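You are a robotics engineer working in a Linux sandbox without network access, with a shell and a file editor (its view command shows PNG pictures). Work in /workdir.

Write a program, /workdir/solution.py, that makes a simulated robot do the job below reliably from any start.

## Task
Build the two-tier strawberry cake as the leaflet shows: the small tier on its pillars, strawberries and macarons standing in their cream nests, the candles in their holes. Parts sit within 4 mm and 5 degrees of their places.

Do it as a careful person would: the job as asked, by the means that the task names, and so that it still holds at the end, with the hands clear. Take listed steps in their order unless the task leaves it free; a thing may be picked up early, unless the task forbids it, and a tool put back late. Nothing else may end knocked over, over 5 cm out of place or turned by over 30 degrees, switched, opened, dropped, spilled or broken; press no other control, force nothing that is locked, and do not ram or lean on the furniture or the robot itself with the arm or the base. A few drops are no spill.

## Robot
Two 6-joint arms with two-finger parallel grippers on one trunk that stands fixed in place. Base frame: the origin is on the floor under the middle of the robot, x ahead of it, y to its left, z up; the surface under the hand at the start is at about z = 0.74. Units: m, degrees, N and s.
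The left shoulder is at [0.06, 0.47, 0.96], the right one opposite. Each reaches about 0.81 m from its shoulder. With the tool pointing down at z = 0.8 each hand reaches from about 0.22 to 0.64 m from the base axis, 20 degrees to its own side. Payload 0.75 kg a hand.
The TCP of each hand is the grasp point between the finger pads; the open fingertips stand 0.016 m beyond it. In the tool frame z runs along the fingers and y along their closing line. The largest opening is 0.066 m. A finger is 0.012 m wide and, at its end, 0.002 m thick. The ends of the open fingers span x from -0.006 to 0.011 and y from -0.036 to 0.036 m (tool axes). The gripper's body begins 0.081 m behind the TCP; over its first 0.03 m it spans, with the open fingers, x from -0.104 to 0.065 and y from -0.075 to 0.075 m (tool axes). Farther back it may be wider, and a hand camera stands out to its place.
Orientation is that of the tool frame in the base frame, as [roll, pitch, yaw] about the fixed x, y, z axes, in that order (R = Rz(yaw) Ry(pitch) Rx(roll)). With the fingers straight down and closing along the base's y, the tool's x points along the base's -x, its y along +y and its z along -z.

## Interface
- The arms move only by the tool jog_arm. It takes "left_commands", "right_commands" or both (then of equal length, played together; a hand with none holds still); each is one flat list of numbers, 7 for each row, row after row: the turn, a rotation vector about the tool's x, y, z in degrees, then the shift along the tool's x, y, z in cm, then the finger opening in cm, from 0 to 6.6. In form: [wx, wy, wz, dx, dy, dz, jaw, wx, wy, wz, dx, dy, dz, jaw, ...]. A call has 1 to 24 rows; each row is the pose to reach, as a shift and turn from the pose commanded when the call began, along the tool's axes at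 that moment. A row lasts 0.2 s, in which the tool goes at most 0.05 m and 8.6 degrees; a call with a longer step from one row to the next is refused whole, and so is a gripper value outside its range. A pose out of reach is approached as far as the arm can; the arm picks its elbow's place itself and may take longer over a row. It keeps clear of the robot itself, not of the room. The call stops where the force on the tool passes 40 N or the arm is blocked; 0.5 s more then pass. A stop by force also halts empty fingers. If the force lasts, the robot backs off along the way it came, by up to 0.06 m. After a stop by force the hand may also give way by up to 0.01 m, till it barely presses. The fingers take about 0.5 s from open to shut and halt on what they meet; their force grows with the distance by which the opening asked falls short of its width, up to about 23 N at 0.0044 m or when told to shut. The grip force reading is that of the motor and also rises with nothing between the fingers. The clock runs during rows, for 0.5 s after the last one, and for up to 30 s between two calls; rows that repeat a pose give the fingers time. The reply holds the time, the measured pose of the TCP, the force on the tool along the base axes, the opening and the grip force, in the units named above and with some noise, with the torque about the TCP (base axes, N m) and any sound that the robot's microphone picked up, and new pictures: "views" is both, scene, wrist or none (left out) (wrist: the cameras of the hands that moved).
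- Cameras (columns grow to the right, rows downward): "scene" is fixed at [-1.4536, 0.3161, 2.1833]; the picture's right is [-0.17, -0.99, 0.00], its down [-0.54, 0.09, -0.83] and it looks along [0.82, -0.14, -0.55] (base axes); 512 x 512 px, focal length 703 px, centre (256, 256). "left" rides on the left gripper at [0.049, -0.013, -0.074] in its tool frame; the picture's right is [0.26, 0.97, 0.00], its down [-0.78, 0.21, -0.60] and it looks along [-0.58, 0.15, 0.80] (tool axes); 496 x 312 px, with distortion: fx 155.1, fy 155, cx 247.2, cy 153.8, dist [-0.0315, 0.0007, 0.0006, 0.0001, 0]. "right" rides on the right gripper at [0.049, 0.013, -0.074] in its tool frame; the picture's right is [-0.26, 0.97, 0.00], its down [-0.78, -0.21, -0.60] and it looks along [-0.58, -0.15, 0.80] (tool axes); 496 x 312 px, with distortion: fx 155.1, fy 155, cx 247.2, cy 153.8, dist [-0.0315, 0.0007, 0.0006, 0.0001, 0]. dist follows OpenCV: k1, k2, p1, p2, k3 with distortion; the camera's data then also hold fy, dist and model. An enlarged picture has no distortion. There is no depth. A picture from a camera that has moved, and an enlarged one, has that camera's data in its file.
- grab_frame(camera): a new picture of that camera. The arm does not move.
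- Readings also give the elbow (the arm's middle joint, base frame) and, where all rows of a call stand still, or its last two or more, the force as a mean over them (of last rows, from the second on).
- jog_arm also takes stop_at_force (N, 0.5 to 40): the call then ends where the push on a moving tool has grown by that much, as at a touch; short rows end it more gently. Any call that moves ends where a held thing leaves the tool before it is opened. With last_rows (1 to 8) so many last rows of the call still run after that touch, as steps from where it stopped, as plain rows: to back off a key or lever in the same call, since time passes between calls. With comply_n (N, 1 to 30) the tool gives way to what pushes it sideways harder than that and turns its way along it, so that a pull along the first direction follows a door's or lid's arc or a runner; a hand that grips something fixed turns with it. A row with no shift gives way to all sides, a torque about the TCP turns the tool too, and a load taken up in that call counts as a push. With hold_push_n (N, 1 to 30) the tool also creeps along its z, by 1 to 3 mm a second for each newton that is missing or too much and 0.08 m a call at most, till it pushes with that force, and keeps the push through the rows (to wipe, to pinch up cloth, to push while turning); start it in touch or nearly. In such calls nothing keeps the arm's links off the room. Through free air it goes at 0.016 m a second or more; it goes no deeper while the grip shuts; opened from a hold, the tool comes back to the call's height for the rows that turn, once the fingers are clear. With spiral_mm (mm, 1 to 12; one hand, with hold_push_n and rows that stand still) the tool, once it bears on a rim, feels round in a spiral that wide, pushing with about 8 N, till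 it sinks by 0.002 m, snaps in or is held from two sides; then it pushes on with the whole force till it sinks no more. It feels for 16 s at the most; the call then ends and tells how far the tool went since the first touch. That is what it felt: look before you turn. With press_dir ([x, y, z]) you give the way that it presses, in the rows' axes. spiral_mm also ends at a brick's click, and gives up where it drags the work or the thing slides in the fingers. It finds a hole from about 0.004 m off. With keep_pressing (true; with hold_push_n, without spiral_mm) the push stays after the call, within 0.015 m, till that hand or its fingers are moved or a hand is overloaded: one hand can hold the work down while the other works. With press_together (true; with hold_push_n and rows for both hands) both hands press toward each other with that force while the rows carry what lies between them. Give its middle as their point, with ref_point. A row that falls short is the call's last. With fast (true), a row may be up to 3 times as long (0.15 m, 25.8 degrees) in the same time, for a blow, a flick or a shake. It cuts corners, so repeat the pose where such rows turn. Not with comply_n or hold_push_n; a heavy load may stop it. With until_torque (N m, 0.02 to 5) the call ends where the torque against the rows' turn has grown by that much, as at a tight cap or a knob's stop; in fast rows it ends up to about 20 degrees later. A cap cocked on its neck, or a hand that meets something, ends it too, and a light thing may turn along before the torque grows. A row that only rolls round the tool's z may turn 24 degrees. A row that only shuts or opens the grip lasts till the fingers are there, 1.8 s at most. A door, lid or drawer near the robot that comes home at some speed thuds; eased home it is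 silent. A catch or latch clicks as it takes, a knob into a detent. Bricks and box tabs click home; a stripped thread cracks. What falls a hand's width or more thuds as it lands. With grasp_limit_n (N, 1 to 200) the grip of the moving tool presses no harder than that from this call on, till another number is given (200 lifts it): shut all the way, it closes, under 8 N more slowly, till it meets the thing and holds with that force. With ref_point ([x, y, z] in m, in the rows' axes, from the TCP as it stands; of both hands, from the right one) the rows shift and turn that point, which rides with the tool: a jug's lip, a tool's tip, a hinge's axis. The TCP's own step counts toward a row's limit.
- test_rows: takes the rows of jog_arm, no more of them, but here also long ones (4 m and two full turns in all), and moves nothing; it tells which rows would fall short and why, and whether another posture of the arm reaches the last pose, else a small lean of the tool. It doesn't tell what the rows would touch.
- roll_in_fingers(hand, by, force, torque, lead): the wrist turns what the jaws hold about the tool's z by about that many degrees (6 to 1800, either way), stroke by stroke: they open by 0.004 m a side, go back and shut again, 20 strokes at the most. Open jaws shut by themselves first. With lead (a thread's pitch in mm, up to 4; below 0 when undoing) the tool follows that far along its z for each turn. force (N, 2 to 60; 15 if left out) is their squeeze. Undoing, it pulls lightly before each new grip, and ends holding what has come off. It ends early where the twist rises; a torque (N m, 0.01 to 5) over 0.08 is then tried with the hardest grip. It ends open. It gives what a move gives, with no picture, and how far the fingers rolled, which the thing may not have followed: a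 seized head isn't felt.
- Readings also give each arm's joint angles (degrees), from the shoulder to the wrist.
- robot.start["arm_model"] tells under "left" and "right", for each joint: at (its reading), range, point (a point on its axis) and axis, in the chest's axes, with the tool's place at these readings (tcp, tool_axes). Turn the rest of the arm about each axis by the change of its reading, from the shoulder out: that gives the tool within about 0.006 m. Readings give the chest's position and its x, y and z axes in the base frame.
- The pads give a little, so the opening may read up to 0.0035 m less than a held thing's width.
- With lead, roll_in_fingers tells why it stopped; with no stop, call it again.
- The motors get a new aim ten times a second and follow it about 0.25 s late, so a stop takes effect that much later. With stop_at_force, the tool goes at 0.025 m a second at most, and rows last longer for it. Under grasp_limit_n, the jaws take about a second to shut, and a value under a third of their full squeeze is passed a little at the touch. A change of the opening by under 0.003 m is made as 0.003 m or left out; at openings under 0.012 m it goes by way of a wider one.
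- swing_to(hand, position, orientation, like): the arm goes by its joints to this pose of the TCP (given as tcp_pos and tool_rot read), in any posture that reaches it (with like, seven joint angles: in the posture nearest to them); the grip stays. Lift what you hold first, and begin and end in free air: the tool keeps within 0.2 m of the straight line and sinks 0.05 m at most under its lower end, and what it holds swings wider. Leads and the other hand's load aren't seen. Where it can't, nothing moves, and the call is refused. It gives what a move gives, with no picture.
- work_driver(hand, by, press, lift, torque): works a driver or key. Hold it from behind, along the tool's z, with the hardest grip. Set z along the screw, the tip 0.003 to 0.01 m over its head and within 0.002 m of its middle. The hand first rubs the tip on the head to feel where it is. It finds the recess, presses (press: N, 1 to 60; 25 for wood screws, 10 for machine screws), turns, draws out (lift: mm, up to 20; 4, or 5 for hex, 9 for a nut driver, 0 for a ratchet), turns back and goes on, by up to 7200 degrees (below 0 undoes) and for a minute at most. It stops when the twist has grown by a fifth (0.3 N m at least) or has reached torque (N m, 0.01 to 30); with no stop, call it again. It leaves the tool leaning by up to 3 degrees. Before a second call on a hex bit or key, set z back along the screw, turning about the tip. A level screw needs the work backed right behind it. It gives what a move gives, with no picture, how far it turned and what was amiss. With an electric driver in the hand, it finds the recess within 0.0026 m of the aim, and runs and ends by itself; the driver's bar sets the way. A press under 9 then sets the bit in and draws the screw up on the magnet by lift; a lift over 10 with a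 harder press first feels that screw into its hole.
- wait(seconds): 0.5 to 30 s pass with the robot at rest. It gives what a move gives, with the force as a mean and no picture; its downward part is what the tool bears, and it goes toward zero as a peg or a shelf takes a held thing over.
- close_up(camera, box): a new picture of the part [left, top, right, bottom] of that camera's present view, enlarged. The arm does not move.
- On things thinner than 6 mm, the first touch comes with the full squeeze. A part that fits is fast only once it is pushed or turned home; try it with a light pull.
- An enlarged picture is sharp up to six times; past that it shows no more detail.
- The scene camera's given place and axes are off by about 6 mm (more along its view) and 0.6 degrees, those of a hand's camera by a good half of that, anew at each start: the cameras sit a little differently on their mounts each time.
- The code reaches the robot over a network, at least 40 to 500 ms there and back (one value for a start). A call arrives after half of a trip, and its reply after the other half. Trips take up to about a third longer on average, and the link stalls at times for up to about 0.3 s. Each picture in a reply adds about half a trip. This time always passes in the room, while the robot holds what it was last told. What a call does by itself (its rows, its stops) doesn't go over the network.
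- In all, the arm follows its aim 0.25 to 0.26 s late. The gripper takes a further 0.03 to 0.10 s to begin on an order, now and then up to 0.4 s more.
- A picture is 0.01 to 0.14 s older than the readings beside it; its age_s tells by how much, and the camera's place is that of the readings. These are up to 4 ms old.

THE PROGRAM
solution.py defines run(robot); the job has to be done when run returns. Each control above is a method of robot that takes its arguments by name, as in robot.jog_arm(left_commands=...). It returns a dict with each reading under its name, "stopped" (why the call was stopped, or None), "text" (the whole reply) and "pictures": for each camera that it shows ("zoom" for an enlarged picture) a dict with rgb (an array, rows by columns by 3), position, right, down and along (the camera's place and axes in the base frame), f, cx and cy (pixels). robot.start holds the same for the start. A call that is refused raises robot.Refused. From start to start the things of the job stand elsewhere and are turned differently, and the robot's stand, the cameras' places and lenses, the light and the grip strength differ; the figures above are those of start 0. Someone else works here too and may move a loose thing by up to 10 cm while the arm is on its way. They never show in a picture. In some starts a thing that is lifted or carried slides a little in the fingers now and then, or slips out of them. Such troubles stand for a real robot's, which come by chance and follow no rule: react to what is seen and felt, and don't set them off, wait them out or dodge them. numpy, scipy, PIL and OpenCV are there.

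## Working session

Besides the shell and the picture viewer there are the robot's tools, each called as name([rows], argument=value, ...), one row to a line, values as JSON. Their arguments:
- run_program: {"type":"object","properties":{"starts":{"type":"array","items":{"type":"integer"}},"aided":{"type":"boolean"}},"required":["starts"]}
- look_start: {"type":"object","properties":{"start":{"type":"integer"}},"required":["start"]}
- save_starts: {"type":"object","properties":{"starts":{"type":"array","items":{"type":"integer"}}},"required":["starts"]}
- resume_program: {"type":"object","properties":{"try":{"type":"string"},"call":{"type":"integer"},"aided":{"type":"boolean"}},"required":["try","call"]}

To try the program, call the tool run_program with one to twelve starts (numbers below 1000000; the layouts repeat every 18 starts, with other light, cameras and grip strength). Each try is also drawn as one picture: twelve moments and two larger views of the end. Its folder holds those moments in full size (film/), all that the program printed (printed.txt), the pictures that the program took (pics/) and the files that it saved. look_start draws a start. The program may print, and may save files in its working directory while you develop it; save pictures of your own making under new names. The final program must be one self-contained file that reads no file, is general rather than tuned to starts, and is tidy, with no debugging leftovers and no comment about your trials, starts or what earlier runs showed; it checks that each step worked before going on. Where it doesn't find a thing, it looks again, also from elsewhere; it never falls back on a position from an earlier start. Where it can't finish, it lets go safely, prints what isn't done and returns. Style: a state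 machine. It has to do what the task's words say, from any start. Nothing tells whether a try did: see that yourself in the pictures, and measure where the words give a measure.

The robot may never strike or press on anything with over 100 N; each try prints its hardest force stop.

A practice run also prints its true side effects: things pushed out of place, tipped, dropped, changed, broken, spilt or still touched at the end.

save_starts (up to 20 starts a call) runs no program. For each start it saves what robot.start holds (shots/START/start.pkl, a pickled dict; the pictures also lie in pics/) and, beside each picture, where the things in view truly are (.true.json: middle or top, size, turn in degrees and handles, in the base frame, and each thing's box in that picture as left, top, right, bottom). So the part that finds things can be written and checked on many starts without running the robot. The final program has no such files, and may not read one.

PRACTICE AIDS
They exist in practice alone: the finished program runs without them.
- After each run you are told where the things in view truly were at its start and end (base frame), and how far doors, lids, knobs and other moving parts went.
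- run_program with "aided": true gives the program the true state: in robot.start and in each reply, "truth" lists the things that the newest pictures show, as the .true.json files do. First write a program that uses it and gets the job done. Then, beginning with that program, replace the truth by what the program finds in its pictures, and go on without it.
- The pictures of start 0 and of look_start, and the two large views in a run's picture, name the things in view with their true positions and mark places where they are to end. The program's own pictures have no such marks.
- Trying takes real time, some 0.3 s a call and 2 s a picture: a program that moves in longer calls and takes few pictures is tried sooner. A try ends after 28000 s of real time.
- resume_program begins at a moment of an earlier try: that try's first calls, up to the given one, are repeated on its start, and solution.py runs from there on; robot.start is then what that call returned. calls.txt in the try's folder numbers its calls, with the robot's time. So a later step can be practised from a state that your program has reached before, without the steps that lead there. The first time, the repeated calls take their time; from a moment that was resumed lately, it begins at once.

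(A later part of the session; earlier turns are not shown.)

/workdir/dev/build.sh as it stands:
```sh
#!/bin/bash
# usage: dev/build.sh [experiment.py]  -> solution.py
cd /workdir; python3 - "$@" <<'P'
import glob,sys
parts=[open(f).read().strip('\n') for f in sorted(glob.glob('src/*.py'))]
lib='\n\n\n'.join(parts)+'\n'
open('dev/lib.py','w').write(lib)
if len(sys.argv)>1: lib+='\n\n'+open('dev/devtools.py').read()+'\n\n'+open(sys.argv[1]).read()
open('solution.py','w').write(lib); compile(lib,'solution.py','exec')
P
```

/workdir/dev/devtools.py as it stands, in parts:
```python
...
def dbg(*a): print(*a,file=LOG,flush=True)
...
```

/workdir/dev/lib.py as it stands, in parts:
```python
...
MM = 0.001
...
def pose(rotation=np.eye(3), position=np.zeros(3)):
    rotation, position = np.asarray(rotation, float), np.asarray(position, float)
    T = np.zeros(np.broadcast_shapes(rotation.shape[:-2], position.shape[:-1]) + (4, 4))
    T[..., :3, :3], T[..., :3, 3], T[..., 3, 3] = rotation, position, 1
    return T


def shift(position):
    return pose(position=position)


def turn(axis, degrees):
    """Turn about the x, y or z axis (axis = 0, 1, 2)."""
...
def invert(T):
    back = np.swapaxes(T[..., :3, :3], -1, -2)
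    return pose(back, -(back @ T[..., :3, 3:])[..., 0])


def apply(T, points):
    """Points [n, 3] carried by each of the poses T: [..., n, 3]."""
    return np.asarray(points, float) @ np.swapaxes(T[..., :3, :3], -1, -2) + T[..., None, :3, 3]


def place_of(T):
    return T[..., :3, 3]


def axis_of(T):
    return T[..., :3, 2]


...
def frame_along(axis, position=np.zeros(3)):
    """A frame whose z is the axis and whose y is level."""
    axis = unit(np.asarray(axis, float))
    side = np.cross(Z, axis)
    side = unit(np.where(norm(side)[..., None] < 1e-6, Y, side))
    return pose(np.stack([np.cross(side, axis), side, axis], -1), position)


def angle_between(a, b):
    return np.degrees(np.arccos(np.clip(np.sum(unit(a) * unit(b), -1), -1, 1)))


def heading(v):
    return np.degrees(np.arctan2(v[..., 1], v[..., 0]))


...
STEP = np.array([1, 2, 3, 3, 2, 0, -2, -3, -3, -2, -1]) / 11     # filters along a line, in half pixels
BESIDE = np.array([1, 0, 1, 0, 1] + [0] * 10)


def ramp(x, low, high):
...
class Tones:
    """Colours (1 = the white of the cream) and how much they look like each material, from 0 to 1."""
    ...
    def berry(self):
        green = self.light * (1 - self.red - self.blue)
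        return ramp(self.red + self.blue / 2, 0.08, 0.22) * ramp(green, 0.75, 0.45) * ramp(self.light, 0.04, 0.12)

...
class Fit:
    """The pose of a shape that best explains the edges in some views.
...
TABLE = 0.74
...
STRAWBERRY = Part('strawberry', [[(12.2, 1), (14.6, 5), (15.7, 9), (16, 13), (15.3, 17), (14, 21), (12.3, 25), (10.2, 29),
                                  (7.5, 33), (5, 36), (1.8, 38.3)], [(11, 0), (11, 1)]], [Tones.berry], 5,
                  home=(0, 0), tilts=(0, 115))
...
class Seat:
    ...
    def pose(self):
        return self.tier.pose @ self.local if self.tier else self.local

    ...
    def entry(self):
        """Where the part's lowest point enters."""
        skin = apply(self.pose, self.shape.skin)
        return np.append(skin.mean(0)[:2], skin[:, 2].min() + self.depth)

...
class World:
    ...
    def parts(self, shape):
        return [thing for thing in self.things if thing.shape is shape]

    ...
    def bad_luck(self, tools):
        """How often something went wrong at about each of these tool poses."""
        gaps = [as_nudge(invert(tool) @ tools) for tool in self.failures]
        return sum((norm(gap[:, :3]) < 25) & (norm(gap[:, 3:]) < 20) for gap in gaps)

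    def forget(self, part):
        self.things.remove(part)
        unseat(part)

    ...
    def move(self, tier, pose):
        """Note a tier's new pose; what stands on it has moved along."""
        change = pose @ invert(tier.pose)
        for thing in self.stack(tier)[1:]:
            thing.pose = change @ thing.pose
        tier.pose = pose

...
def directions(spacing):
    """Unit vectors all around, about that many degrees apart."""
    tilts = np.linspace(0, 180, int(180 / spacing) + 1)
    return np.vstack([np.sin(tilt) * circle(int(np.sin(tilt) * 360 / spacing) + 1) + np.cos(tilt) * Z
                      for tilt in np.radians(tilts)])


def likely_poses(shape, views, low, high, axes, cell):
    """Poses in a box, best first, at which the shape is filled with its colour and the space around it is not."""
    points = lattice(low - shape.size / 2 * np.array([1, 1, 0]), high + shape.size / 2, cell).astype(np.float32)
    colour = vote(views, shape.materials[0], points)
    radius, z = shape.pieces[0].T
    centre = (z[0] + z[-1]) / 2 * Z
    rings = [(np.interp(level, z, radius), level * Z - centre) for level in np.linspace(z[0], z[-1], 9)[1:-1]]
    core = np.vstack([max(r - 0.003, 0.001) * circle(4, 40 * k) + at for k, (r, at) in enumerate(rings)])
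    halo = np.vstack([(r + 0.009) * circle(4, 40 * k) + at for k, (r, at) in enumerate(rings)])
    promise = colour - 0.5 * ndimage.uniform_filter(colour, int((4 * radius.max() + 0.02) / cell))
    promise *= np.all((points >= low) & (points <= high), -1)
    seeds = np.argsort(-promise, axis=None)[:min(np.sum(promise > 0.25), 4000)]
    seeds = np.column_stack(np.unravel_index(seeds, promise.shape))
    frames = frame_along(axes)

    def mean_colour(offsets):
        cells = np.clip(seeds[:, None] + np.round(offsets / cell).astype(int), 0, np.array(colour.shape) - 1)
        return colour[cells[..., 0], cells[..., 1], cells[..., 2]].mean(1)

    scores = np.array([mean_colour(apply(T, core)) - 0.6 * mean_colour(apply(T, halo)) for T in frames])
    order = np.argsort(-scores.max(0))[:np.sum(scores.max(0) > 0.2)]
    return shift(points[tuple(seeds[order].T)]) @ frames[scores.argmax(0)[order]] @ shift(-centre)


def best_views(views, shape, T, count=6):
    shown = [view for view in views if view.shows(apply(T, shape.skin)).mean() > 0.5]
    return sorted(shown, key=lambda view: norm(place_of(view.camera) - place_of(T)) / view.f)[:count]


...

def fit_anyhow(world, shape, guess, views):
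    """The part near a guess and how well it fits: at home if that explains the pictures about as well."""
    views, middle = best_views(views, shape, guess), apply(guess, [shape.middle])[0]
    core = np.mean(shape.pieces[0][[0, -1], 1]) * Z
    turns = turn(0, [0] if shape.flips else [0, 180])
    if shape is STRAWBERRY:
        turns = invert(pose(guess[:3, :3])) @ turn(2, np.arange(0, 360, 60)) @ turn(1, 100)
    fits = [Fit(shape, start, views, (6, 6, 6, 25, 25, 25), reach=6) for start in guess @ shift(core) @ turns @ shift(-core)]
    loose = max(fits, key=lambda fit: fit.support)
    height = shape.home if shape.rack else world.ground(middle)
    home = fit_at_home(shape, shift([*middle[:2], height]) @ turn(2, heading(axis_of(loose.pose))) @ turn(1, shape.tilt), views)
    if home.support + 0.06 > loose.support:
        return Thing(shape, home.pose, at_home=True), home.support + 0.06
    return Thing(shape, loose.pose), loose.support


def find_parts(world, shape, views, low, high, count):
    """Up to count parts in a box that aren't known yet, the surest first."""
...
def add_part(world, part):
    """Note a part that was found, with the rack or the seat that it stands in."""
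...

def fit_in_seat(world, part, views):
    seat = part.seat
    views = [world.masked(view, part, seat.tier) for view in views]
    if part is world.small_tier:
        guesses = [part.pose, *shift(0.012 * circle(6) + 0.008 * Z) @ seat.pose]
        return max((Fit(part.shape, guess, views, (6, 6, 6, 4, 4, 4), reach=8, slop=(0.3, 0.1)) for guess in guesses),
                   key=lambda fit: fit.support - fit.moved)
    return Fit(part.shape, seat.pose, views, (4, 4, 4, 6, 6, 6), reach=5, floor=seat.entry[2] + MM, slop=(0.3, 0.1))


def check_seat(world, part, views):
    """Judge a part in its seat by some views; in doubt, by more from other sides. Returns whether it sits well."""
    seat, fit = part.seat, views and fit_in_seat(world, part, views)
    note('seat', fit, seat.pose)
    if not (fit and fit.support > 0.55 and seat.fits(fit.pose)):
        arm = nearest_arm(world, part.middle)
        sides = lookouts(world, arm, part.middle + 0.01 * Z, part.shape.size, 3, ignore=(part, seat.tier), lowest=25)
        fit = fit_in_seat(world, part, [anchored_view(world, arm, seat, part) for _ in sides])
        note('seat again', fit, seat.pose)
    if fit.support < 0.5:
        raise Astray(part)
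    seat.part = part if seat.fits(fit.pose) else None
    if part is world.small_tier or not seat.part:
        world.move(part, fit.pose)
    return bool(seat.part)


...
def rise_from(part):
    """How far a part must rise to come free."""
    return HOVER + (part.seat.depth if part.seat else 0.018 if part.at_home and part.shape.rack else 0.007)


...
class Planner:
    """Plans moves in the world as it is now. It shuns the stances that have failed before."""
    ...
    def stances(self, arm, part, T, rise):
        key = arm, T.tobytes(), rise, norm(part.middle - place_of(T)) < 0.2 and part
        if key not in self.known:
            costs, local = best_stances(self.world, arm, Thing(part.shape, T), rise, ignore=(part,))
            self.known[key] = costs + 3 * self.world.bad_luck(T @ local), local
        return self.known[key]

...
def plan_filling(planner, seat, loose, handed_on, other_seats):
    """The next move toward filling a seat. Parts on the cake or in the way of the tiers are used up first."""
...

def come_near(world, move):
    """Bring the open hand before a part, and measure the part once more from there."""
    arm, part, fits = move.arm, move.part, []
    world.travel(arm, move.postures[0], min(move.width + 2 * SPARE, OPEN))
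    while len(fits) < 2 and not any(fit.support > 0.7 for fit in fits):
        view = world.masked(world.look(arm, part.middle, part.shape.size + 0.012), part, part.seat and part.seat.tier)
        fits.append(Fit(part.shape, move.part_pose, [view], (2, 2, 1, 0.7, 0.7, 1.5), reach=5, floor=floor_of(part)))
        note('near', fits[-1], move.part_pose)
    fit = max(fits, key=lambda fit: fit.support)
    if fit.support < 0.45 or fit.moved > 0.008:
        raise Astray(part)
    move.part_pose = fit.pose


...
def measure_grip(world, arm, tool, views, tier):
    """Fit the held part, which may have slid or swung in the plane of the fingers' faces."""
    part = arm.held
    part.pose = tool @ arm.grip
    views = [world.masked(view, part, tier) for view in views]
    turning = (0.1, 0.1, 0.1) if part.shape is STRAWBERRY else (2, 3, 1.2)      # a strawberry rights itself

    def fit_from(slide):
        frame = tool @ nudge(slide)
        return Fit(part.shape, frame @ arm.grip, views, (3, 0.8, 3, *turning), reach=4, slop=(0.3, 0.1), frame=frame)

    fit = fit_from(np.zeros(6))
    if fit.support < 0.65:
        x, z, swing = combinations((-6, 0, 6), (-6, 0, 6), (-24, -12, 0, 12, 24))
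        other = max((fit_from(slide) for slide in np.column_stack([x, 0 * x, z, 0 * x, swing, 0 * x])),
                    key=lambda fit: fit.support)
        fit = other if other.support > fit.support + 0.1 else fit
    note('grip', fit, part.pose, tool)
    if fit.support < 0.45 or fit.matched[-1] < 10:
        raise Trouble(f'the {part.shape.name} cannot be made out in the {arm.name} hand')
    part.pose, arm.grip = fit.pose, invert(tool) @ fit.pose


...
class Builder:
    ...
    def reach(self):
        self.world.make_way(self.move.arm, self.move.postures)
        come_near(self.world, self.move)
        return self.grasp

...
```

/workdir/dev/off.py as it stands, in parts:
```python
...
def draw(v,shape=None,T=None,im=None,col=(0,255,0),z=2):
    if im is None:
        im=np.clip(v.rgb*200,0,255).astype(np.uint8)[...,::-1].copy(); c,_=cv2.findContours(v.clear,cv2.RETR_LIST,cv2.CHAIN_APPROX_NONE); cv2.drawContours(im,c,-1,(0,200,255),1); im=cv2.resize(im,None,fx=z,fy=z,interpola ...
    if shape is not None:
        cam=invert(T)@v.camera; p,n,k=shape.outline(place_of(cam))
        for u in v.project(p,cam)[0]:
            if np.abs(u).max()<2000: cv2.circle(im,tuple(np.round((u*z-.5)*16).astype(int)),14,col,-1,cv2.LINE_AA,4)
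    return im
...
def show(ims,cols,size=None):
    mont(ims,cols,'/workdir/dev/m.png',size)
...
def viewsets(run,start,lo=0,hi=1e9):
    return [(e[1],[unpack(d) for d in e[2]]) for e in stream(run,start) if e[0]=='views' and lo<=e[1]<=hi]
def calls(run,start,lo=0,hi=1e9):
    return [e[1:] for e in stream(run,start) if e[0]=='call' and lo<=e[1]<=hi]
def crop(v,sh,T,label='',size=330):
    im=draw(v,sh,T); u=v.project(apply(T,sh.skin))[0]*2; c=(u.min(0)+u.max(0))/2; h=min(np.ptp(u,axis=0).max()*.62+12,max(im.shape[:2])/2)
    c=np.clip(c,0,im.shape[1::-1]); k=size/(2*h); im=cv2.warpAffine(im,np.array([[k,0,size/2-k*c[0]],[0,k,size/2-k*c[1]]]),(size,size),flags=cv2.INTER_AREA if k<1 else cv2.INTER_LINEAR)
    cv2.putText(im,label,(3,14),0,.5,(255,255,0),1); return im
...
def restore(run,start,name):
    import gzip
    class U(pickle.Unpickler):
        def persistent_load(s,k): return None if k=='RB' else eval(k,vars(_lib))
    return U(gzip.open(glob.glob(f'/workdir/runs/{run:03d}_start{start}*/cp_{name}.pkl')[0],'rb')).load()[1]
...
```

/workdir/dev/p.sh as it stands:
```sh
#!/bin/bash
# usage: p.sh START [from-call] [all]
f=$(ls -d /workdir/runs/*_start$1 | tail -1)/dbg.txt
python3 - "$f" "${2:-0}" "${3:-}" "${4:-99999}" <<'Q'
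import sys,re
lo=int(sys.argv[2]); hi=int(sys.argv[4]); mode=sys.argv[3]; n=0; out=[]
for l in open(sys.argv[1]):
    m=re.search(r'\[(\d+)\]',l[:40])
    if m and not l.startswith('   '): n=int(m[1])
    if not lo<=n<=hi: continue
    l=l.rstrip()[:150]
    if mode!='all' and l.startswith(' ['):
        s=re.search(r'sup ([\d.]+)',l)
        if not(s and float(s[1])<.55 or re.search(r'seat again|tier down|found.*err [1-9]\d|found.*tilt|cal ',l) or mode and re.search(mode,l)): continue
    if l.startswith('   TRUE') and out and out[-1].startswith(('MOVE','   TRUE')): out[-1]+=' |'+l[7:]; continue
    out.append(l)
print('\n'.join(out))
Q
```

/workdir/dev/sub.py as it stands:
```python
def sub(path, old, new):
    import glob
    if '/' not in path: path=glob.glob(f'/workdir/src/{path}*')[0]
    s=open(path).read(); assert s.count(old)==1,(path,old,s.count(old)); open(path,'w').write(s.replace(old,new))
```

View /workdir/dev/m.png

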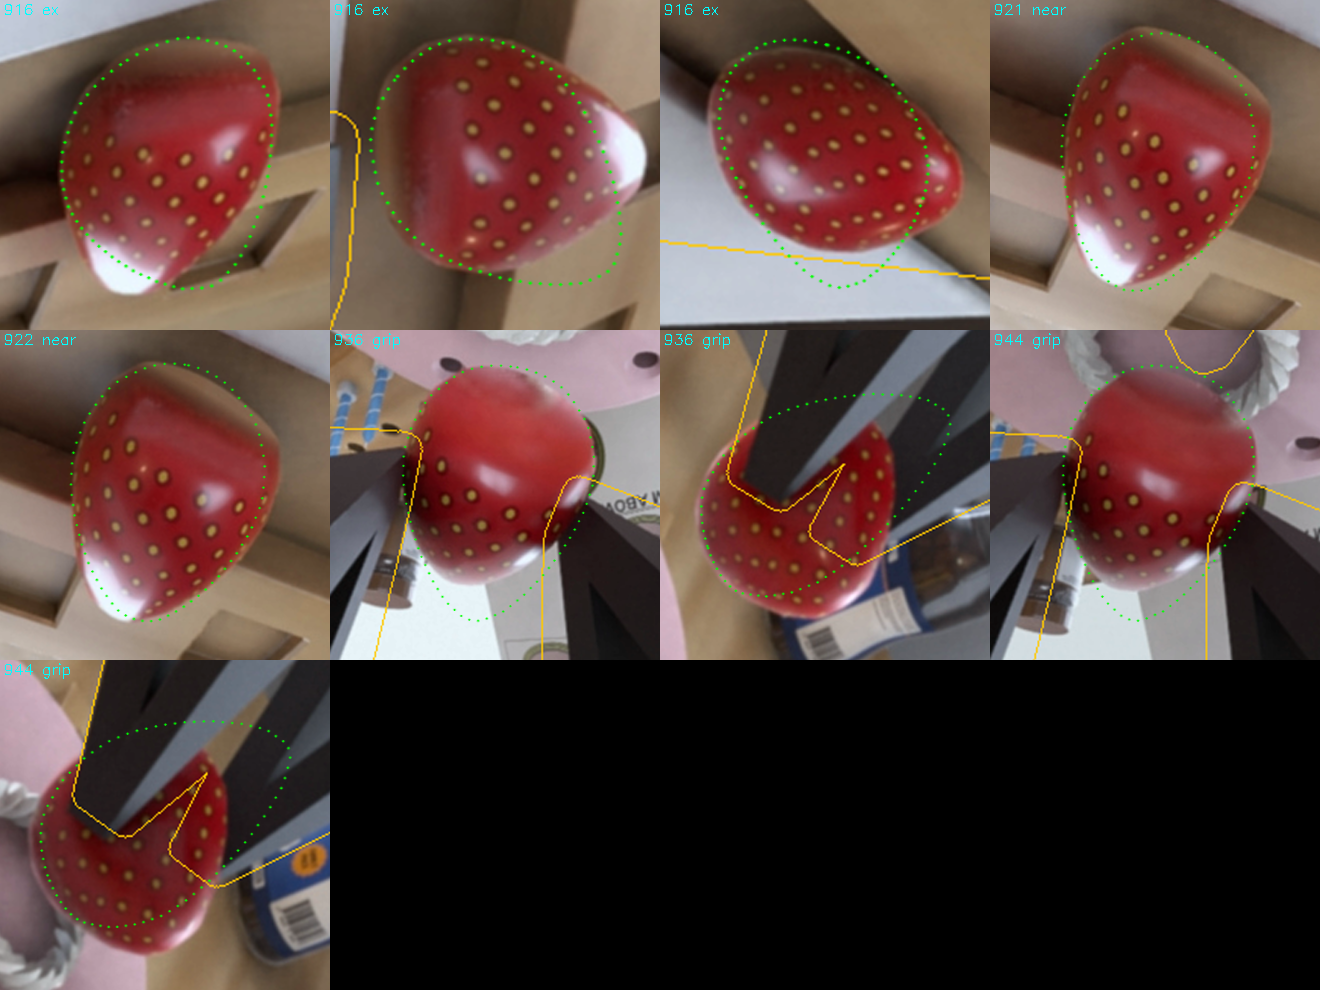

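```bash
cd /workdir/dev; cat > t46.py <<'E'
from off import *
for c in calls(54,'13',0,925)[::1]:
    r=c[-1] if isinstance(c[-1],dict) else None
    if r is None: r=[x for x in c if isinstance(x,dict) and 'truth' in x]; r=r[0] if r else None
    if r and 'truth' in r and (c[0]<30 or c[0]>900):
        for t in r['truth']:
            if 'straw' in t['name'] and abs(t['centre'][1]-.221)<.02: print(c[0],t); 
E
timeout 200 python3 t46.py | awk 'NR<3||NR%8==0'; cat devtools.py | head -150
```

```text
1 {'name': 'hulled strawberry', 'centre': [0.687, 0.219, 0.759], 'size': [0.033, 0.033, 0.038], 'yaw': -130.0, 'tilt': 0, 'foot_top_z': [0.74, 0.778]}
1 {'name': 'hulled strawberry', 'centre': [0.557, 0.221, 0.759], 'size': [0.033, 0.033, 0.038], 'yaw': 143.0, 'tilt': 68, 'foot_top_z': [0.733, 0.785]}
4 {'name': 'hulled strawberry', 'centre': [0.557, 0.221, 0.759], 'size': [0.033, 0.033, 0.038], 'yaw': 143.0, 'tilt': 68, 'foot_top_z': [0.733, 0.785]}
8 {'name': 'hulled strawberry', 'centre': [0.557, 0.221, 0.759], 'size': [0.033, 0.033, 0.038], 'yaw': 143.0, 'tilt': 68, 'foot_top_z': [0.733, 0.785]}
12 {'name': 'hulled strawberry', 'centre': [0.557, 0.221, 0.759], 'size': [0.033, 0.033, 0.038], 'yaw': 143.0, 'tilt': 68, 'foot_top_z': [0.733, 0.785]}
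16 {'name': 'hulled strawberry', 'centre': [0.557, 0.221, 0.759], 'size': [0.033, 0.033, 0.038], 'yaw': 143.0, 'tilt': 68, 'foot_top_z': [0.733, 0.785]}
20 {'name': 'hulled strawberry', 'centre': [0.557, 0.221, 0.759], 'size': [0.033, 0.033, 0.038], 'yaw': 143.0, 'tilt': 68, 'foot_top_z': [0.733, 0.785]}
24 {'name': 'hulled strawberry', 'centre': [0.557, 0.221, 0.759], 'size': [0.033, 0.033, 0.038], 'yaw': 143.0, 'tilt': 68, 'foot_top_z': [0.733, 0.785]}
28 {'name': 'hulled strawberry', 'centre': [0.557, 0.221, 0.759], 'size': [0.033, 0.033, 0.038], 'yaw': 143.0, 'tilt': 68, 'foot_top_z': [0.733, 0.785]}
906 {'name': 'hulled strawberry', 'centre': [0.558, 0.221, 0.759], 'size': [0.033, 0.033, 0.038], 'yaw': 142.0, 'tilt': 68, 'foot_top_z': [0.733, 0.785]}
914 {'name': 'hulled strawberry', 'centre': [0.558, 0.221, 0.759], 'size': [0.033, 0.033, 0.038], 'yaw': 142.0, 'tilt': 68, 'foot_top_z': [0.733, 0.785]}
922 {'name': 'hulled strawberry', 'centre': [0.558, 0.221, 0.759], 'size': [0.033, 0.033, 0.038], 'yaw': 142.0, 'tilt': 68, 'foot_top_z': [0.733, 0.785]}
import pickle, time, traceback, io, os, glob
np.set_printoptions(precision=1,suppress=True,linewidth=200)
LOG=open('dbg.txt','w'); PK=open('log.pkl','wb'); RB=None; RESUME=None; STOP=None; SAVED={}
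def dbg(*a): print(*a,file=LOG,flush=True)
def keep(*x): pickle.dump(x,PK); PK.flush()
def pack(v):
    if id(v.rgb) not in SAVED: SAVED.clear(); SAVED[id(v.rgb)]=(v.rgb,cv2.imencode('.jpg',np.uint8(np.clip(v.rgb*150,0,255)),[cv2.IMWRITE_JPEG_QUALITY,98,cv2.IMWRITE_JPEG_SAMPLING_FACTOR,cv2.IMWRITE_JPEG_SAMPLING_FACTOR_444])[1])
    return dict(rgb=SAVED[id(v.rgb)][1],clear=cv2.imencode('.png',v.clear)[1],f=v.f,centre=v.centre,camera=v.camera)
def mm(p): return '(%d,%d,%d)'%tuple(np.round(np.asarray(p)*1000))
def D(T): return '(%d,%d,%d°)'%(T[0,3]*1000,T[1,3]*1000,heading(T[:3,0]))
def true_error(w,part):
    T=truth(RB.truth,'small' if part.shape is SMALL_TIER else part.shape.name); tier=part.seat.tier
    c=truth(RB.truth,'large' if tier is w.cake else 'small')
    if T and c:
        base=np.array(c[0]['centre'])+(.035 if tier is w.cake else .027)*Z
        want=base+apply(part.seat.pose,[part.shape.middle])[0]-place_of(tier.pose)
        t=min(T,key=lambda t:norm(t['centre']-want)); dbg('   TRUE',(t['centre']-want)*1000,t.get('tilt'),(t['yaw']-c[0]['yaw']+45)%90-45 if part.shape is SMALL_TIER else '')
def note(what,*a):
    n=RB.calls if RB else 0
    if what=='STATE':
        b,name=a; w=b.world; m=b.move; h=b.haul; t=RB.last.get('time_s')
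        if name=='choose':
            checkpoint(b,str(n))
            if STOP and STOP(b): raise SystemExit
            if m and m.part.seat and m.part in w.things: true_error(w,m.part)
        elif name=='reach': dbg(f'MOVE [{n}] t{t:.0f}',m.part.shape.name,m.arm.name,'c%.1f'%m.cost,mm(m.part.middle),'->',mm(m.seat.entry),'tilt %d/%d'%(angle_between(axis_of(m.part_pose@m.pick),-Z),angle_between(axis_of(m.seat.pose@m.place),-Z)),'' if m.seat.tier else 'STAGE')
        elif name=='take_tier': dbg(f'HAUL [{n}] t{t:.0f}',h.tier.shape.name,'c%.1f'%h.cost,*[D(T) for T in h.way],'seat' if h.seat else '',[(x.arm.name,round(angle_between(axis_of(x.part_pose@x.pick),-Z))) for x in h.holds])
        elif name not in('grasp','carry','insert','release','check','slide_tier','carry_tier','leave_tier'): dbg(f'>{name} [{n}] t{t:.0f}')
        if name=='finish':
            for p in w.things:
                if p.seat and RB.truth: true_error(w,p)
    elif what=='views': keep('views',n,[pack(v) for v in a[0]])
    elif what=='found':
        p=a[0]; T=truth(RB.truth0+list(RB.truth),p.shape.name); dbg(f' [{n}] found',p.shape.name,mm(p.middle),'home' if p.at_home else 'tilt %d'%angle_between(axis_of(p.pose),Z),'err %d'%(min(norm(t['centre']-p.middle) for t in T)*1000) if T else '')
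    elif what=='TROUBLE': dbg(f'TROUBLE [{n}]',*a,[f'{f.name}' for f in traceback.extract_tb(a[1].__traceback__)][1:])
    elif a and isinstance(a[0],Fit):
        f=a[0]; fr=a[2] if len(a)>2 else shift(apply(a[1],[f.shape.middle])[0]); d=as_nudge(invert(fr)@f.pose@invert(a[1])@fr)
        dbg(f' [{n}]',what,'sup %.2f'%f.support,f.shown.astype(int),f.matched.astype(int),d.round(1))
        keep('fit',n,what,f.shape.name,f.pose,a[1],[pack(v) for v in f.views])
    else: dbg(f' [{n}]',what,*[np.round(x,4) if isinstance(x,float) else x for x in a if not(isinstance(x,np.ndarray) and x.ndim>1)])
_fi=Fit.__init__
def _init(s,shape,guess,views,*a,**k): _fi(s,shape,guess,views,*a,**k); s.shape=shape; s.views=views
Fit.__init__=_init
class Rec:
    def __init__(s,robot):
        s.r=robot; s.T={}; s.start=robot.start; s.Refused=robot.Refused; s.last=robot.start; s.calls=0; s.truth=[]; s.truth0=list(robot.start.get('truth',[]))
    def __getattr__(s,n):
        def f(**k):
            t=time.time(); s.calls+=1; r=getattr(s.r,n)(**k); s.T[n]=s.T.get(n,0)+np.array([1,time.time()-t])
            keep('call',s.calls,n,k,{x:y for x,y in r.items() if x!='pictures'})
            if 'time_s' in r: s.last=r
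            if r.get('truth'): s.truth=r['truth']
            if r.get('stopped') or any(x in r['text'].lower() for x in ('thud','click','crack','heard','sound')): dbg('   !!',s.calls,n,r.get('stopped'),[l for l in r['text'].split('\n') if any(x in l.lower() for x in ('thud','click','crack','heard','sound'))])
            return r
        return f
def _ids():
    G=globals(); ids={id(v):k for k,v in G.items() if isinstance(v,(Solid,Block,Rec)) or (isinstance(v,type) and v.__module__==Arm.__module__)}
    ids.update({id(p.rack):k+'.rack' for k,p in G.items() if isinstance(p,Part) and p.rack}); return ids
def checkpoint(obj,name):
    ids=_ids(); import gzip
    class P(pickle.Pickler):
        def persistent_id(s,o): return ids.get(id(o))
    tr,obj.trouble=obj.trouble,None
    with gzip.open(f'cp_{name}.pkl','wb',1) as f: P(f).dump((RB.calls,obj))
    obj.trouble=tr
def restore(path):
    import gzip
    class U(pickle.Unpickler):
        def persistent_load(s,k): return eval(k,globals())
    RB.calls,obj=U((gzip.open if open(path,'rb').read(2)==b'\x1f\x8b' else open)(path,'rb')).load(); return obj
def truth(r,name): return [t for t in r if name in t['name']]
def run(robot):
    global RB
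    RB=rb=Rec(robot); t0=time.time()
    try:
        if robot.start['time_s']>5:
            b=RESUME(rb) if callable(RESUME) else next(restore(p) for p,t in RESUME if abs(t-robot.start['time_s'])<.6)
            cal=Builder.calibrate; Builder.calibrate=lambda s:setattr(Builder,'calibrate',cal) or s.choose
        else: b=Builder(rb)
        b.run()
    except SystemExit: pass
    except Exception: dbg(traceback.format_exc()); print(traceback.format_exc()[-200:])
    dbg('real',round(time.time()-t0),'cpu',round(time.process_time()),'sim',rb.last.get('time_s'),rb.T); LOG.close()
```

```bash
cd /workdir/dev; cat > t46.py <<'E'
from off import *
b=restore(54,'13','905'); w=b.world
vs=viewsets(54,'13',905,917)[0][1]
for v in vs: print(place_of(v.camera), v.f)
sh=STRAWBERRY
near=[p.middle for p in w.parts(sh) if not p.seat][0]; print(near, [ (angle_between(axis_of(p.pose),Z),p.at_home) for p in w.parts(sh) if not p.seat])
low, high = np.append(near[:2] - .025, TABLE + 0.004), np.append(near[:2] + .025, TABLE + 0.07)
axes = np.vstack([Z, directions(40)])
poses=likely_poses(sh,vs,low,high,axes,.004); print(len(poses)); 
for P in poses[:3]: print(apply(P,[sh.middle])[0], axis_of(P))
guess=poses[0]; core = np.mean(sh.pieces[0][[0, -1], 1]) * Z
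res=[]
for tilt in (0,50,100,115):
  for yaw in np.arange(0,360,30 if tilt else 360):
    start=guess@shift(core)@invert(pose(guess[:3,:3]))@turn(2,yaw)@turn(1,tilt)@shift(-core)
    for slop in ((.6,.2),(2,.5)):
        f=Fit(sh,start,vs,(6,6,6,25,25,25),reach=6,slop=slop); res.append((f.support,tilt,yaw,slop,apply(f.pose,[sh.middle])[0]*1000,angle_between(axis_of(f.pose),Z),heading(axis_of(f.pose)),f.pose))
for s in ((.6,.2),(2,.5)):
    for r in sorted([r for r in res if r[3]==s],key=lambda r:-r[0])[:5]: print(np.round(r[0],2),*r[1:5],np.round(r[5:7]))
t,s=fit_anyhow(w,sh,guess,vs); print(s,t.middle,t.at_home)
best=max(res,key=lambda r:r[0])[-1]
show([crop(v,sh,best,'best') for v in vs]+[crop(v,sh,t.pose,'prog') for v in vs],3)
E
timeout 300 python3 t46.py; cd ..; dev/p.sh 13 0 'found straw' 100 | grep straw
```

```text
[0.38 0.12 0.87] 480.4
[0.41 0.35 0.87] 610.9
[0.65 0.34 0.86] 367.2
[0.55 0.22 0.76] [(np.float64(89.26130338401744), False)]
697
[0.54 0.22 0.74] [ 0.  0. -1.]
[0.55 0.22 0.75] [ 0.  0. -1.]
[0.54 0.22 0.75] [ 0.  0. -1.]
0.54 100 30 (0.6, 0.2) [544.69 221.82 751.35] [92. 28.]
0.5 115 150 (0.6, 0.2) [543.06 221.71 749.09] [109. 164.]
0.5 115 60 (0.6, 0.2) [544.62 222.65 750.83] [93. 43.]
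0.49 115 30 (0.6, 0.2) [547.44 222.56 751.1 ] [102.  22.]
0.46 100 60 (0.6, 0.2) [545.11 221.13 749.72] [95. 40.]
0.54 100 30 (2, 0.5) [545.41 223.31 751.04] [85. 38.]
0.51 115 30 (2, 0.5) [548.31 220.7  748.4 ] [115.  10.]
0.5 100 150 (2, 0.5) [543.52 222.29 749.18] [100. 160.]
0.49 100 60 (2, 0.5) [546.56 219.87 748.02] [96. 39.]
0.48 115 60 (2, 0.5) [545.12 224.3  749.86] [100.  53.]
0.5430917874396135 [0.54 0.22 0.76] True
```

View /workdir/dev/m.png

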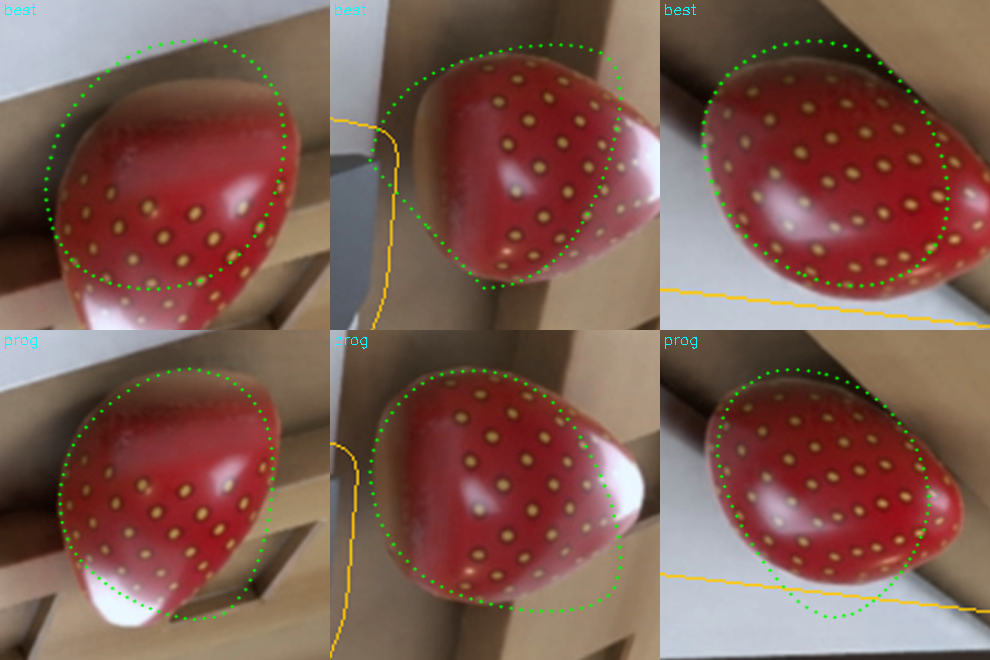

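```bash
cd /workdir/dev; cat > t46.py <<'E'
from off import *
b=restore(54,'13','905'); w=b.world
vs=viewsets(54,'13',905,917)[0][1]
sh=STRAWBERRY
near=[p.middle for p in w.parts(sh) if not p.seat][0]
low, high = np.append(near[:2] - .025, TABLE + 0.004), np.append(near[:2] + .025, TABLE + 0.07)
axes = np.vstack([Z, directions(40)])
poses=likely_poses(sh,vs,low,high,axes,.004); print(len(poses)); 
ok=apply(poses,sh.skin)[...,2].min(1)>TABLE-.006
print(np.flatnonzero(ok)[:5])
poses=poses[ok]
for P in poses[:4]: print(apply(P,[sh.middle])[0]*1000, axis_of(P))
t,s=fit_anyhow(w,sh,poses[0],vs); print(s,t.middle*1000,t.at_home,angle_between(axis_of(t.pose),Z))
ims=[crop(v,sh,t.pose,'prog') for v in vs]
for v in vs: ims.append(cv2.resize(cv2.cvtColor(np.uint8(Tones(v.rgb).berry()*255),cv2.COLOR_GRAY2BGR),(330,330)))
for v in vs: ims.append(cv2.resize(draw(v,z=1),(330,330)))
show(ims,3)
E
timeout 300 python3 t46.py
cat > t47.py <<'E'
import glob,re,collections,numpy as np
S=collections.defaultdict(list)
for f in sorted(glob.glob('/workdir/runs/05[34]_start*/dbg.txt')):
    cur=None
    for l in open(f):
        m=re.match(r'MOVE \[\d+\] t\d+ (\w+)',l)
        if m: cur=m[1]
        if l.startswith(('HAUL','>inspect','>locate')): cur=l.split()[0]
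        m=re.match(r' \[(\d+)\] (near|grip|seat again|seat) sup ([\d.]+)',l)
        if m: S[cur,m[2]].append(float(m[3]))
for k in sorted(S,key=str): print(k,len(S[k]),np.sort(S[k])[:8],np.percentile(S[k],[10,50]).round(2))
E
python3 t47.py
```

```text
697
[ 5  6  7  8 10]
[544.94 222.14 755.65] [-0.16  0.69  0.71]
[544.86 222.49 759.5 ] [0. 0. 1.]
[548.36 222.49 756.  ] [1. 0. 0.]
[541.36 222.49 756.  ] [-1.  0.  0.]
0.639269406392694 [549.39 220.85 752.55] False 106.1966223656754
('>inspect', 'seat again') 49 [0.75 0.78 0.81 0.81 0.83 0.84 0.84 0.85] [0.84 0.91]
('>inspect', 'seat') 410 [0.   0.5  0.59 0.59 0.59 0.62 0.63 0.66] [0.79 0.88]
('>locate', 'grip') 2 [0.7  0.73] [0.7  0.72]
('>locate', 'seat again') 23 [0.68 0.68 0.72 0.72 0.74 0.74 0.76 0.76] [0.72 0.78]
('HAUL', 'near') 117 [0.01 0.02 0.02 0.02 0.69 0.69 0.7  0.71] [0.75 0.96]
('candle', 'grip') 174 [0.65 0.66 0.67 0.68 0.69 0.69 0.69 0.7 ] [0.75 0.86]
('candle', 'near') 70 [0.82 0.83 0.85 0.85 0.86 0.86 0.87 0.88] [0.88 0.94]
('candle', 'seat') 70 [0.81 0.81 0.85 0.86 0.86 0.87 0.87 0.88] [0.88 0.94]
('macaron', 'grip') 235 [0.68 0.71 0.71 0.72 0.72 0.73 0.73 0.73] [0.77 0.86]
('macaron', 'near') 90 [0.52 0.55 0.79 0.81 0.81 0.82 0.82 0.82] [0.84 0.87]
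('macaron', 'seat') 89 [0.83 0.84 0.84 0.85 0.85 0.85 0.86 0.86] [0.87 0.92]
('pillar', 'grip') 190 [0.73 0.74 0.75 0.76 0.78 0.78 0.8  0.8 ] [0.84 0.89]
('pillar', 'near') 67 [0.07 0.09 0.75 0.76 0.8  0.85 0.85 0.86] [0.86 0.96]
('pillar', 'seat') 65 [0.78 0.84 0.84 0.86 0.86 0.86 0.87 0.87] [0.87 0.92]
('strawberry', 'grip') 212 [0.51 0.53 0.66 0.67 0.7  0.71 0.71 0.72] [0.76 0.86]
('strawberry', 'near') 88 [0.   0.   0.33 0.44 0.45 0.46 0.7  0.71] [0.75 0.87]
('strawberry', 'seat again') 7 [0.54 0.86 0.87 0.88 0.9  0.9  0.91] [0.73 0.88]
('strawberry', 'seat') 79 [0.55 0.59 0.62 0.66 0.72 0.75 0.75 0.76] [0.76 0.87]
```

View /workdir/dev/m.png

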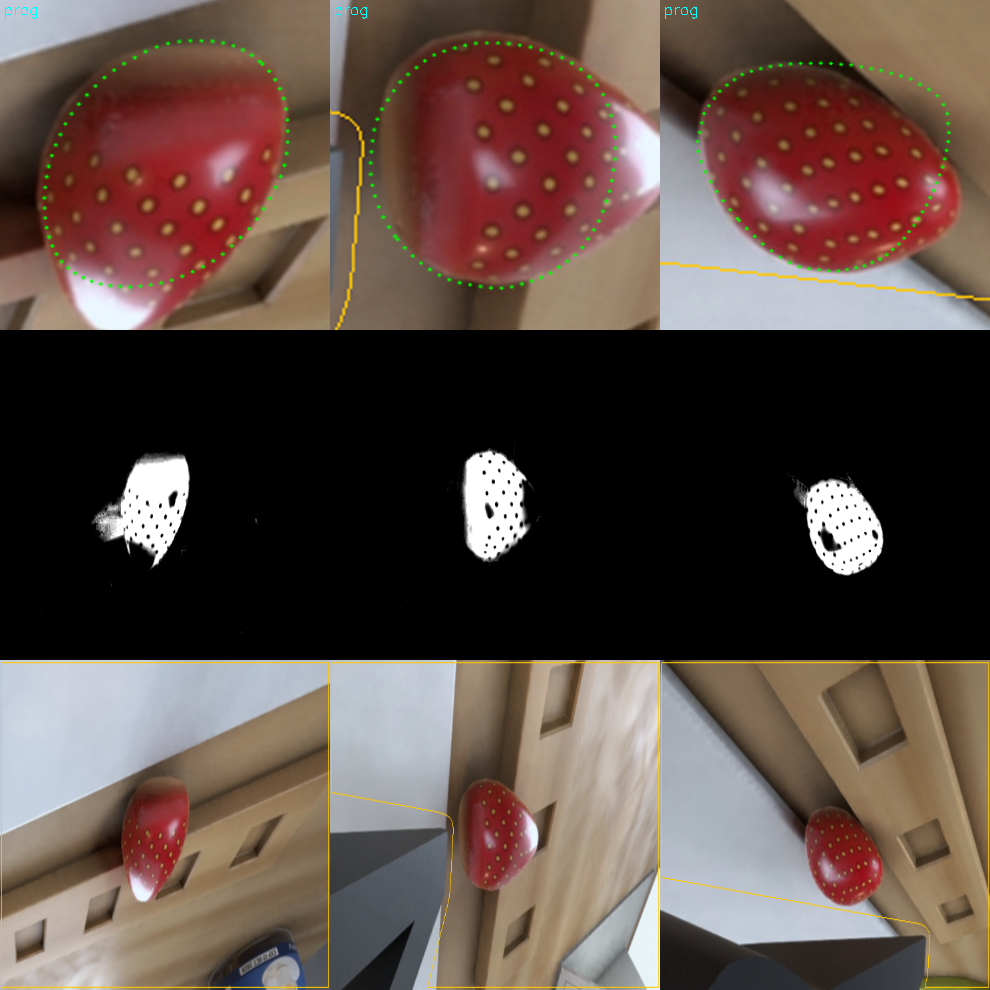

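```bash
cd /workdir/dev; cat > t46.py <<'E'
from off import *
b=restore(54,'13','905'); w=b.world
vs=viewsets(54,'13',905,917)[0][1]
sh=STRAWBERRY
near=[p.middle for p in w.parts(sh) if not p.seat][0]
low, high = np.append(near[:2] - .025, TABLE + 0.004), np.append(near[:2] + .025, TABLE + 0.07)
axes = np.vstack([Z, directions(40)])
poses=likely_poses(sh,vs,low,high,axes,.004)
poses=poses[apply(poses,sh.skin)[...,2].min(1)>TABLE-.006]
g=poses[0]; c=apply(g,[sh.middle])[0]
t0=time.time(); res=[]
for piv in (0.013,0.019):
  res=[]
  for A in frame_along(directions(40)):
    f=Fit(sh,shift(c)@A@shift(-piv*Z),vs,(6,6,6,25,25,25),reach=6); f=Fit(sh,f.pose,vs,(6,6,6,25,25,25),reach=6); res.append(f)
  res.sort(key=lambda f:-f.support); print(len(res),time.time()-t0)
  for f in res[:7]: print(round(f.support,2),apply(f.pose,[sh.middle])[0]*1000,round(angle_between(axis_of(f.pose),Z)),round(heading(axis_of(f.pose))))
show([crop(v,sh,res[0].pose,'best') for v in vs],3)
E
timeout 300 python3 t46.py
```

```text
26 1.269923210144043
0.81 [550.71 220.92 757.03] 67 -1
0.8 [550.69 220.9  756.97] 68 -1
0.8 [550.72 220.89 756.98] 68 0
0.8 [550.7  220.89 757.01] 67 0
0.78 [550.21 220.81 756.72] 71 2
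0.66 [542.34 220.24 756.13] 58 178
0.65 [546.45 217.76 751.5 ] 130 -71
26 2.4645156860351562
0.81 [550.74 220.91 756.99] 68 -1
0.79 [550.75 220.89 756.96] 68 -1
0.71 [547.58 222.07 757.65] 53 14
0.69 [550.39 221.56 756.66] 73 8
0.66 [542.26 220.29 756.23] 59 179
0.65 [542.21 220.43 756.33] 59 179
0.64 [542.23 220.29 756.31] 61 179
```

View /workdir/dev/m.png

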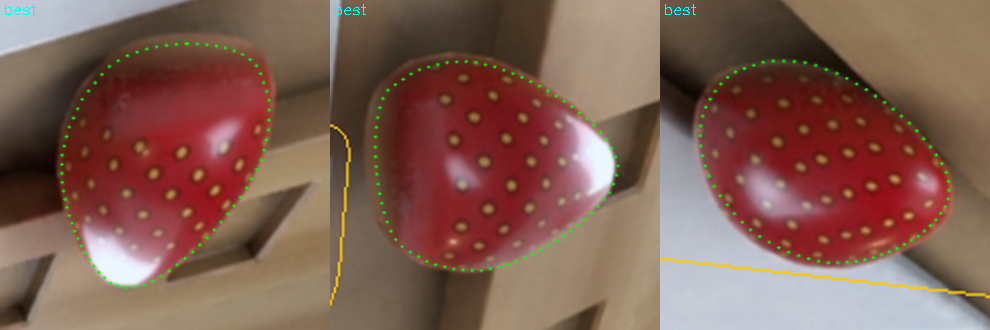

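```bash
cd /workdir/dev; cat > ed1.py <<'E'
from sub import sub
sub('60','''    seeds = np.argsort(-promise, axis=None)''','''    seeds = np.argsort(-promise, axis=None)''')
sub('60','''    scores = np.array([mean_colour(apply(T, core)) - 0.6 * mean_colour(apply(T, halo)) for T in frames])
''','''    scores = np.array([mean_colour(apply(T, core)) - 0.6 * mean_colour(apply(T, halo)) for T in frames])
    scores *= points[tuple(seeds.T)][:, 2] + apply(frames, core)[..., 2].min(1)[:, None] > TABLE - 0.004
''')
sub('60','''def fit_anyhow(world, shape, guess, views):
    """The part near a guess and how well it fits: at home if that explains the pictures about as well."""
    views, middle = best_views(views, shape, guess), apply(guess, [shape.middle])[0]
    core = np.mean(shape.pieces[0][[0, -1], 1]) * Z
    turns = turn(0, [0] if shape.flips else [0, 180])
    if shape is STRAWBERRY:
        turns = invert(pose(guess[:3, :3])) @ turn(2, np.arange(0, 360, 60)) @ turn(1, 100)
    fits = [Fit(shape, start, views, (6, 6, 6, 25, 25, 25), reach=6) for start in guess @ shift(core) @ turns @ shift(-core)]
    loose = max(fits, key=lambda fit: fit.support)
''','''def fit_loose(shape, guess, views, **options):
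    """Fit a part near a guess. A long one may point the other way, a roundish one any way."""
    def fit_from(start):
        return Fit(shape, start, views, (6, 6, 6, 25, 25, 25), reach=6, **options)

    core = np.mean(shape.pieces[0][[0, -1], 1]) * Z
    axes = directions(40) if shape.size < 0.03 else np.array([Z, -Z])
    turns = frame_along(axes[(axes[:, 2] >= 0) | (not shape.flips)])
    fits = sorted(map(fit_from, guess @ shift(core) @ turns @ shift(-core)), key=lambda fit: -fit.support)
    return max(fits + [fit_from(fit.pose) for fit in fits[:(len(fits) + 1) // 2]], key=lambda fit: fit.support)


def fit_anyhow(world, shape, guess, views):
    """The part near a guess and how well it fits: at home if that explains the pictures about as well."""
    views = best_views(views, shape, guess)
    loose, middle = fit_loose(shape, guess, views), apply(guess, [shape.middle])[0]
''')
sub('65','''def fit_in_seat(world, part, views):
    seat = part.seat
''','''def fit_in_seat(world, part, views):
    """How a part sits: as it should, unless another pose explains the pictures clearly better."""
    seat = part.seat
''')
sub('65','''    return Fit(part.shape, seat.pose, views, (4, 4, 4, 6, 6, 6), reach=5, floor=seat.entry[2] + MM, slop=(0.3, 0.1))
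''','''    options = dict(floor=seat.entry[2] + MM, slop=(0.3, 0.1))
    fit = Fit(part.shape, seat.pose, views, (4, 4, 4, 6, 6, 6), reach=5, **options)
    if fit.support > SURE and seat.fits(fit.pose):
        return fit
    loose = fit_loose(part.shape, fit.pose, views, **options)
    return loose if loose.support > fit.support + 0.08 else fit
''')
sub('65','fit and fit.support > 0.55 and','fit and fit.support > SURE and')
sub('30','''BESIDE = np.array([1, 0, 1, 0, 1] + [0] * 10)
''','''BESIDE = np.array([1, 0, 1, 0, 1] + [0] * 10)
SURE = 0.68             # a fit that finds this share of its outline in the pictures is trusted
''')
sub('80','''def come_near(world, move):
    """Bring the open hand before a part, and measure the part once more from there."""''','''def come_near(world, move, least_support=0.45):
    """Bring the open hand before a part, and measure the part once more from there."""''')
sub('80','not any(fit.support > 0.7 for fit in fits)','not any(fit.support > SURE for fit in fits)')
sub('80','if fit.support < 0.45 or fit.moved > 0.008:','if fit.support < least_support or fit.moved > 0.008:')
sub('80','''        other = max((fit_from(slide) for slide in np.column_stack([x, 0 * x, z, 0 * x, swing, 0 * x])),
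                    key=lambda fit: fit.support)
        fit = other if other.support > fit.support + 0.1 else fit
''','''        others = [fit_from(slide) for slide in np.column_stack([x, 0 * x, z, 0 * x, swing, 0 * x])]
        for other in (max(others, key=lambda fit: fit.support), fit_loose(part.shape, part.pose, views, slop=(0.3, 0.1))):
            fit = other if other.support > fit.support + 0.1 else fit
''')
sub('90','''        come_near(self.world, self.move)
''','''        come_near(self.world, self.move, max(0.62 - 0.06 * self.world.bad_luck(self.move.first_tool[None])[0], 0.45))
''') if 0 else None
E
python3 ed1.py; ./build.sh; cat > t46.py <<'E'
from off import *
b=restore(54,'13','994'); w=b.world
sh=STRAWBERRY
vs=viewsets(54,'13',988,995)[0][1]
p=[p for p in w.parts(sh) if p.middle[2]>.9][0]; print(p.middle,p.seat,p.measured)
w.forget(p); near=p.middle
low, high = np.append(near[:2] - .025, TABLE + 0.004), np.append(near[:2] + .025, .965)
t=find_parts(w,sh,vs,low,high,1)[0]; print(t.middle*1000,angle_between(axis_of(t.pose),Z),heading(axis_of(t.pose)), place_of(w.small_tier.pose)*1000)
add_part(w,t); print(t.seat)
ims=[crop(v,sh,t.pose,'best') for v in vs]
pl=Planner(w)
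for a in w.arms:
    c,_=pl.stances(a,t,t.pose,rise_from(t)); print(a.name,np.isfinite(c).sum(),c.min())
m=plan_filling(pl,b.steps[4][0],[t],[],[]); print(m and (m.cost,m.seat.tier))
for k,n,sh,T,vs,g in fits(54,'13','seat again',960,966):
    f=fit_loose(sh,T,vs,floor=.927,slop=(.3,.1)); print(f.support,angle_between(axis_of(f.pose),Z)); ims+=[crop(v,sh,f.pose,'seat') for v in vs]
for k,n,sh,T,vs,g in fits(54,'13','grip',930,940):
    f=fit_loose(sh,T,vs,slop=(.3,.1)); print(f.support,angle_between(axis_of(f.pose),Z)); ims+=[crop(v,sh,f.pose,'grip') for v in vs]
show(ims,4)
E
timeout 300 python3 t46.py
```

```text
[ 0.47 -0.06  0.93] <lib.Seat object at 0x7f7847aa99b0> True
[466.24 -61.7  932.87] 125.60689508440073 -33.87161421386502 [465.92 -60.49 919.62]Traceback (most recent call last):
  File "/workdir/dev/t46.py", line 9, in <module>
    add_part(w,t); print(t.seat)
    ~~~~~~~~^^^^^
  File "/workdir/dev/lib.py", line 1391, in add_part
    note('found', part)
    ^^^^
NameError: name 'note' is not defined. Did you mean: 'vote'?
```

View /workdir/dev/m.png

```text
The path /workdir/dev/m.png does not exist. Please provide a valid path.
```

```bash
cd /workdir/dev; grep -q '_lib.note' off.py || echo "_lib.note=lambda *a:None" >> off.py; timeout 300 python3 t46.py
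```

```text
[ 0.47 -0.06  0.93] <lib.Seat object at 0x7f5f57cad9b0> True
[466.24 -61.7  932.87] 125.60689508440073 -33.87161421386502 [465.92 -60.49 919.62]
<lib.Seat object at 0x7f5f57cad9b0>
left 0 inf
right 3 5.1128499228290485
(np.float64(14.233143267489929), None)
0.7862068965517242 84.4647344581782
0.8152173913043478 71.99162580731249
```

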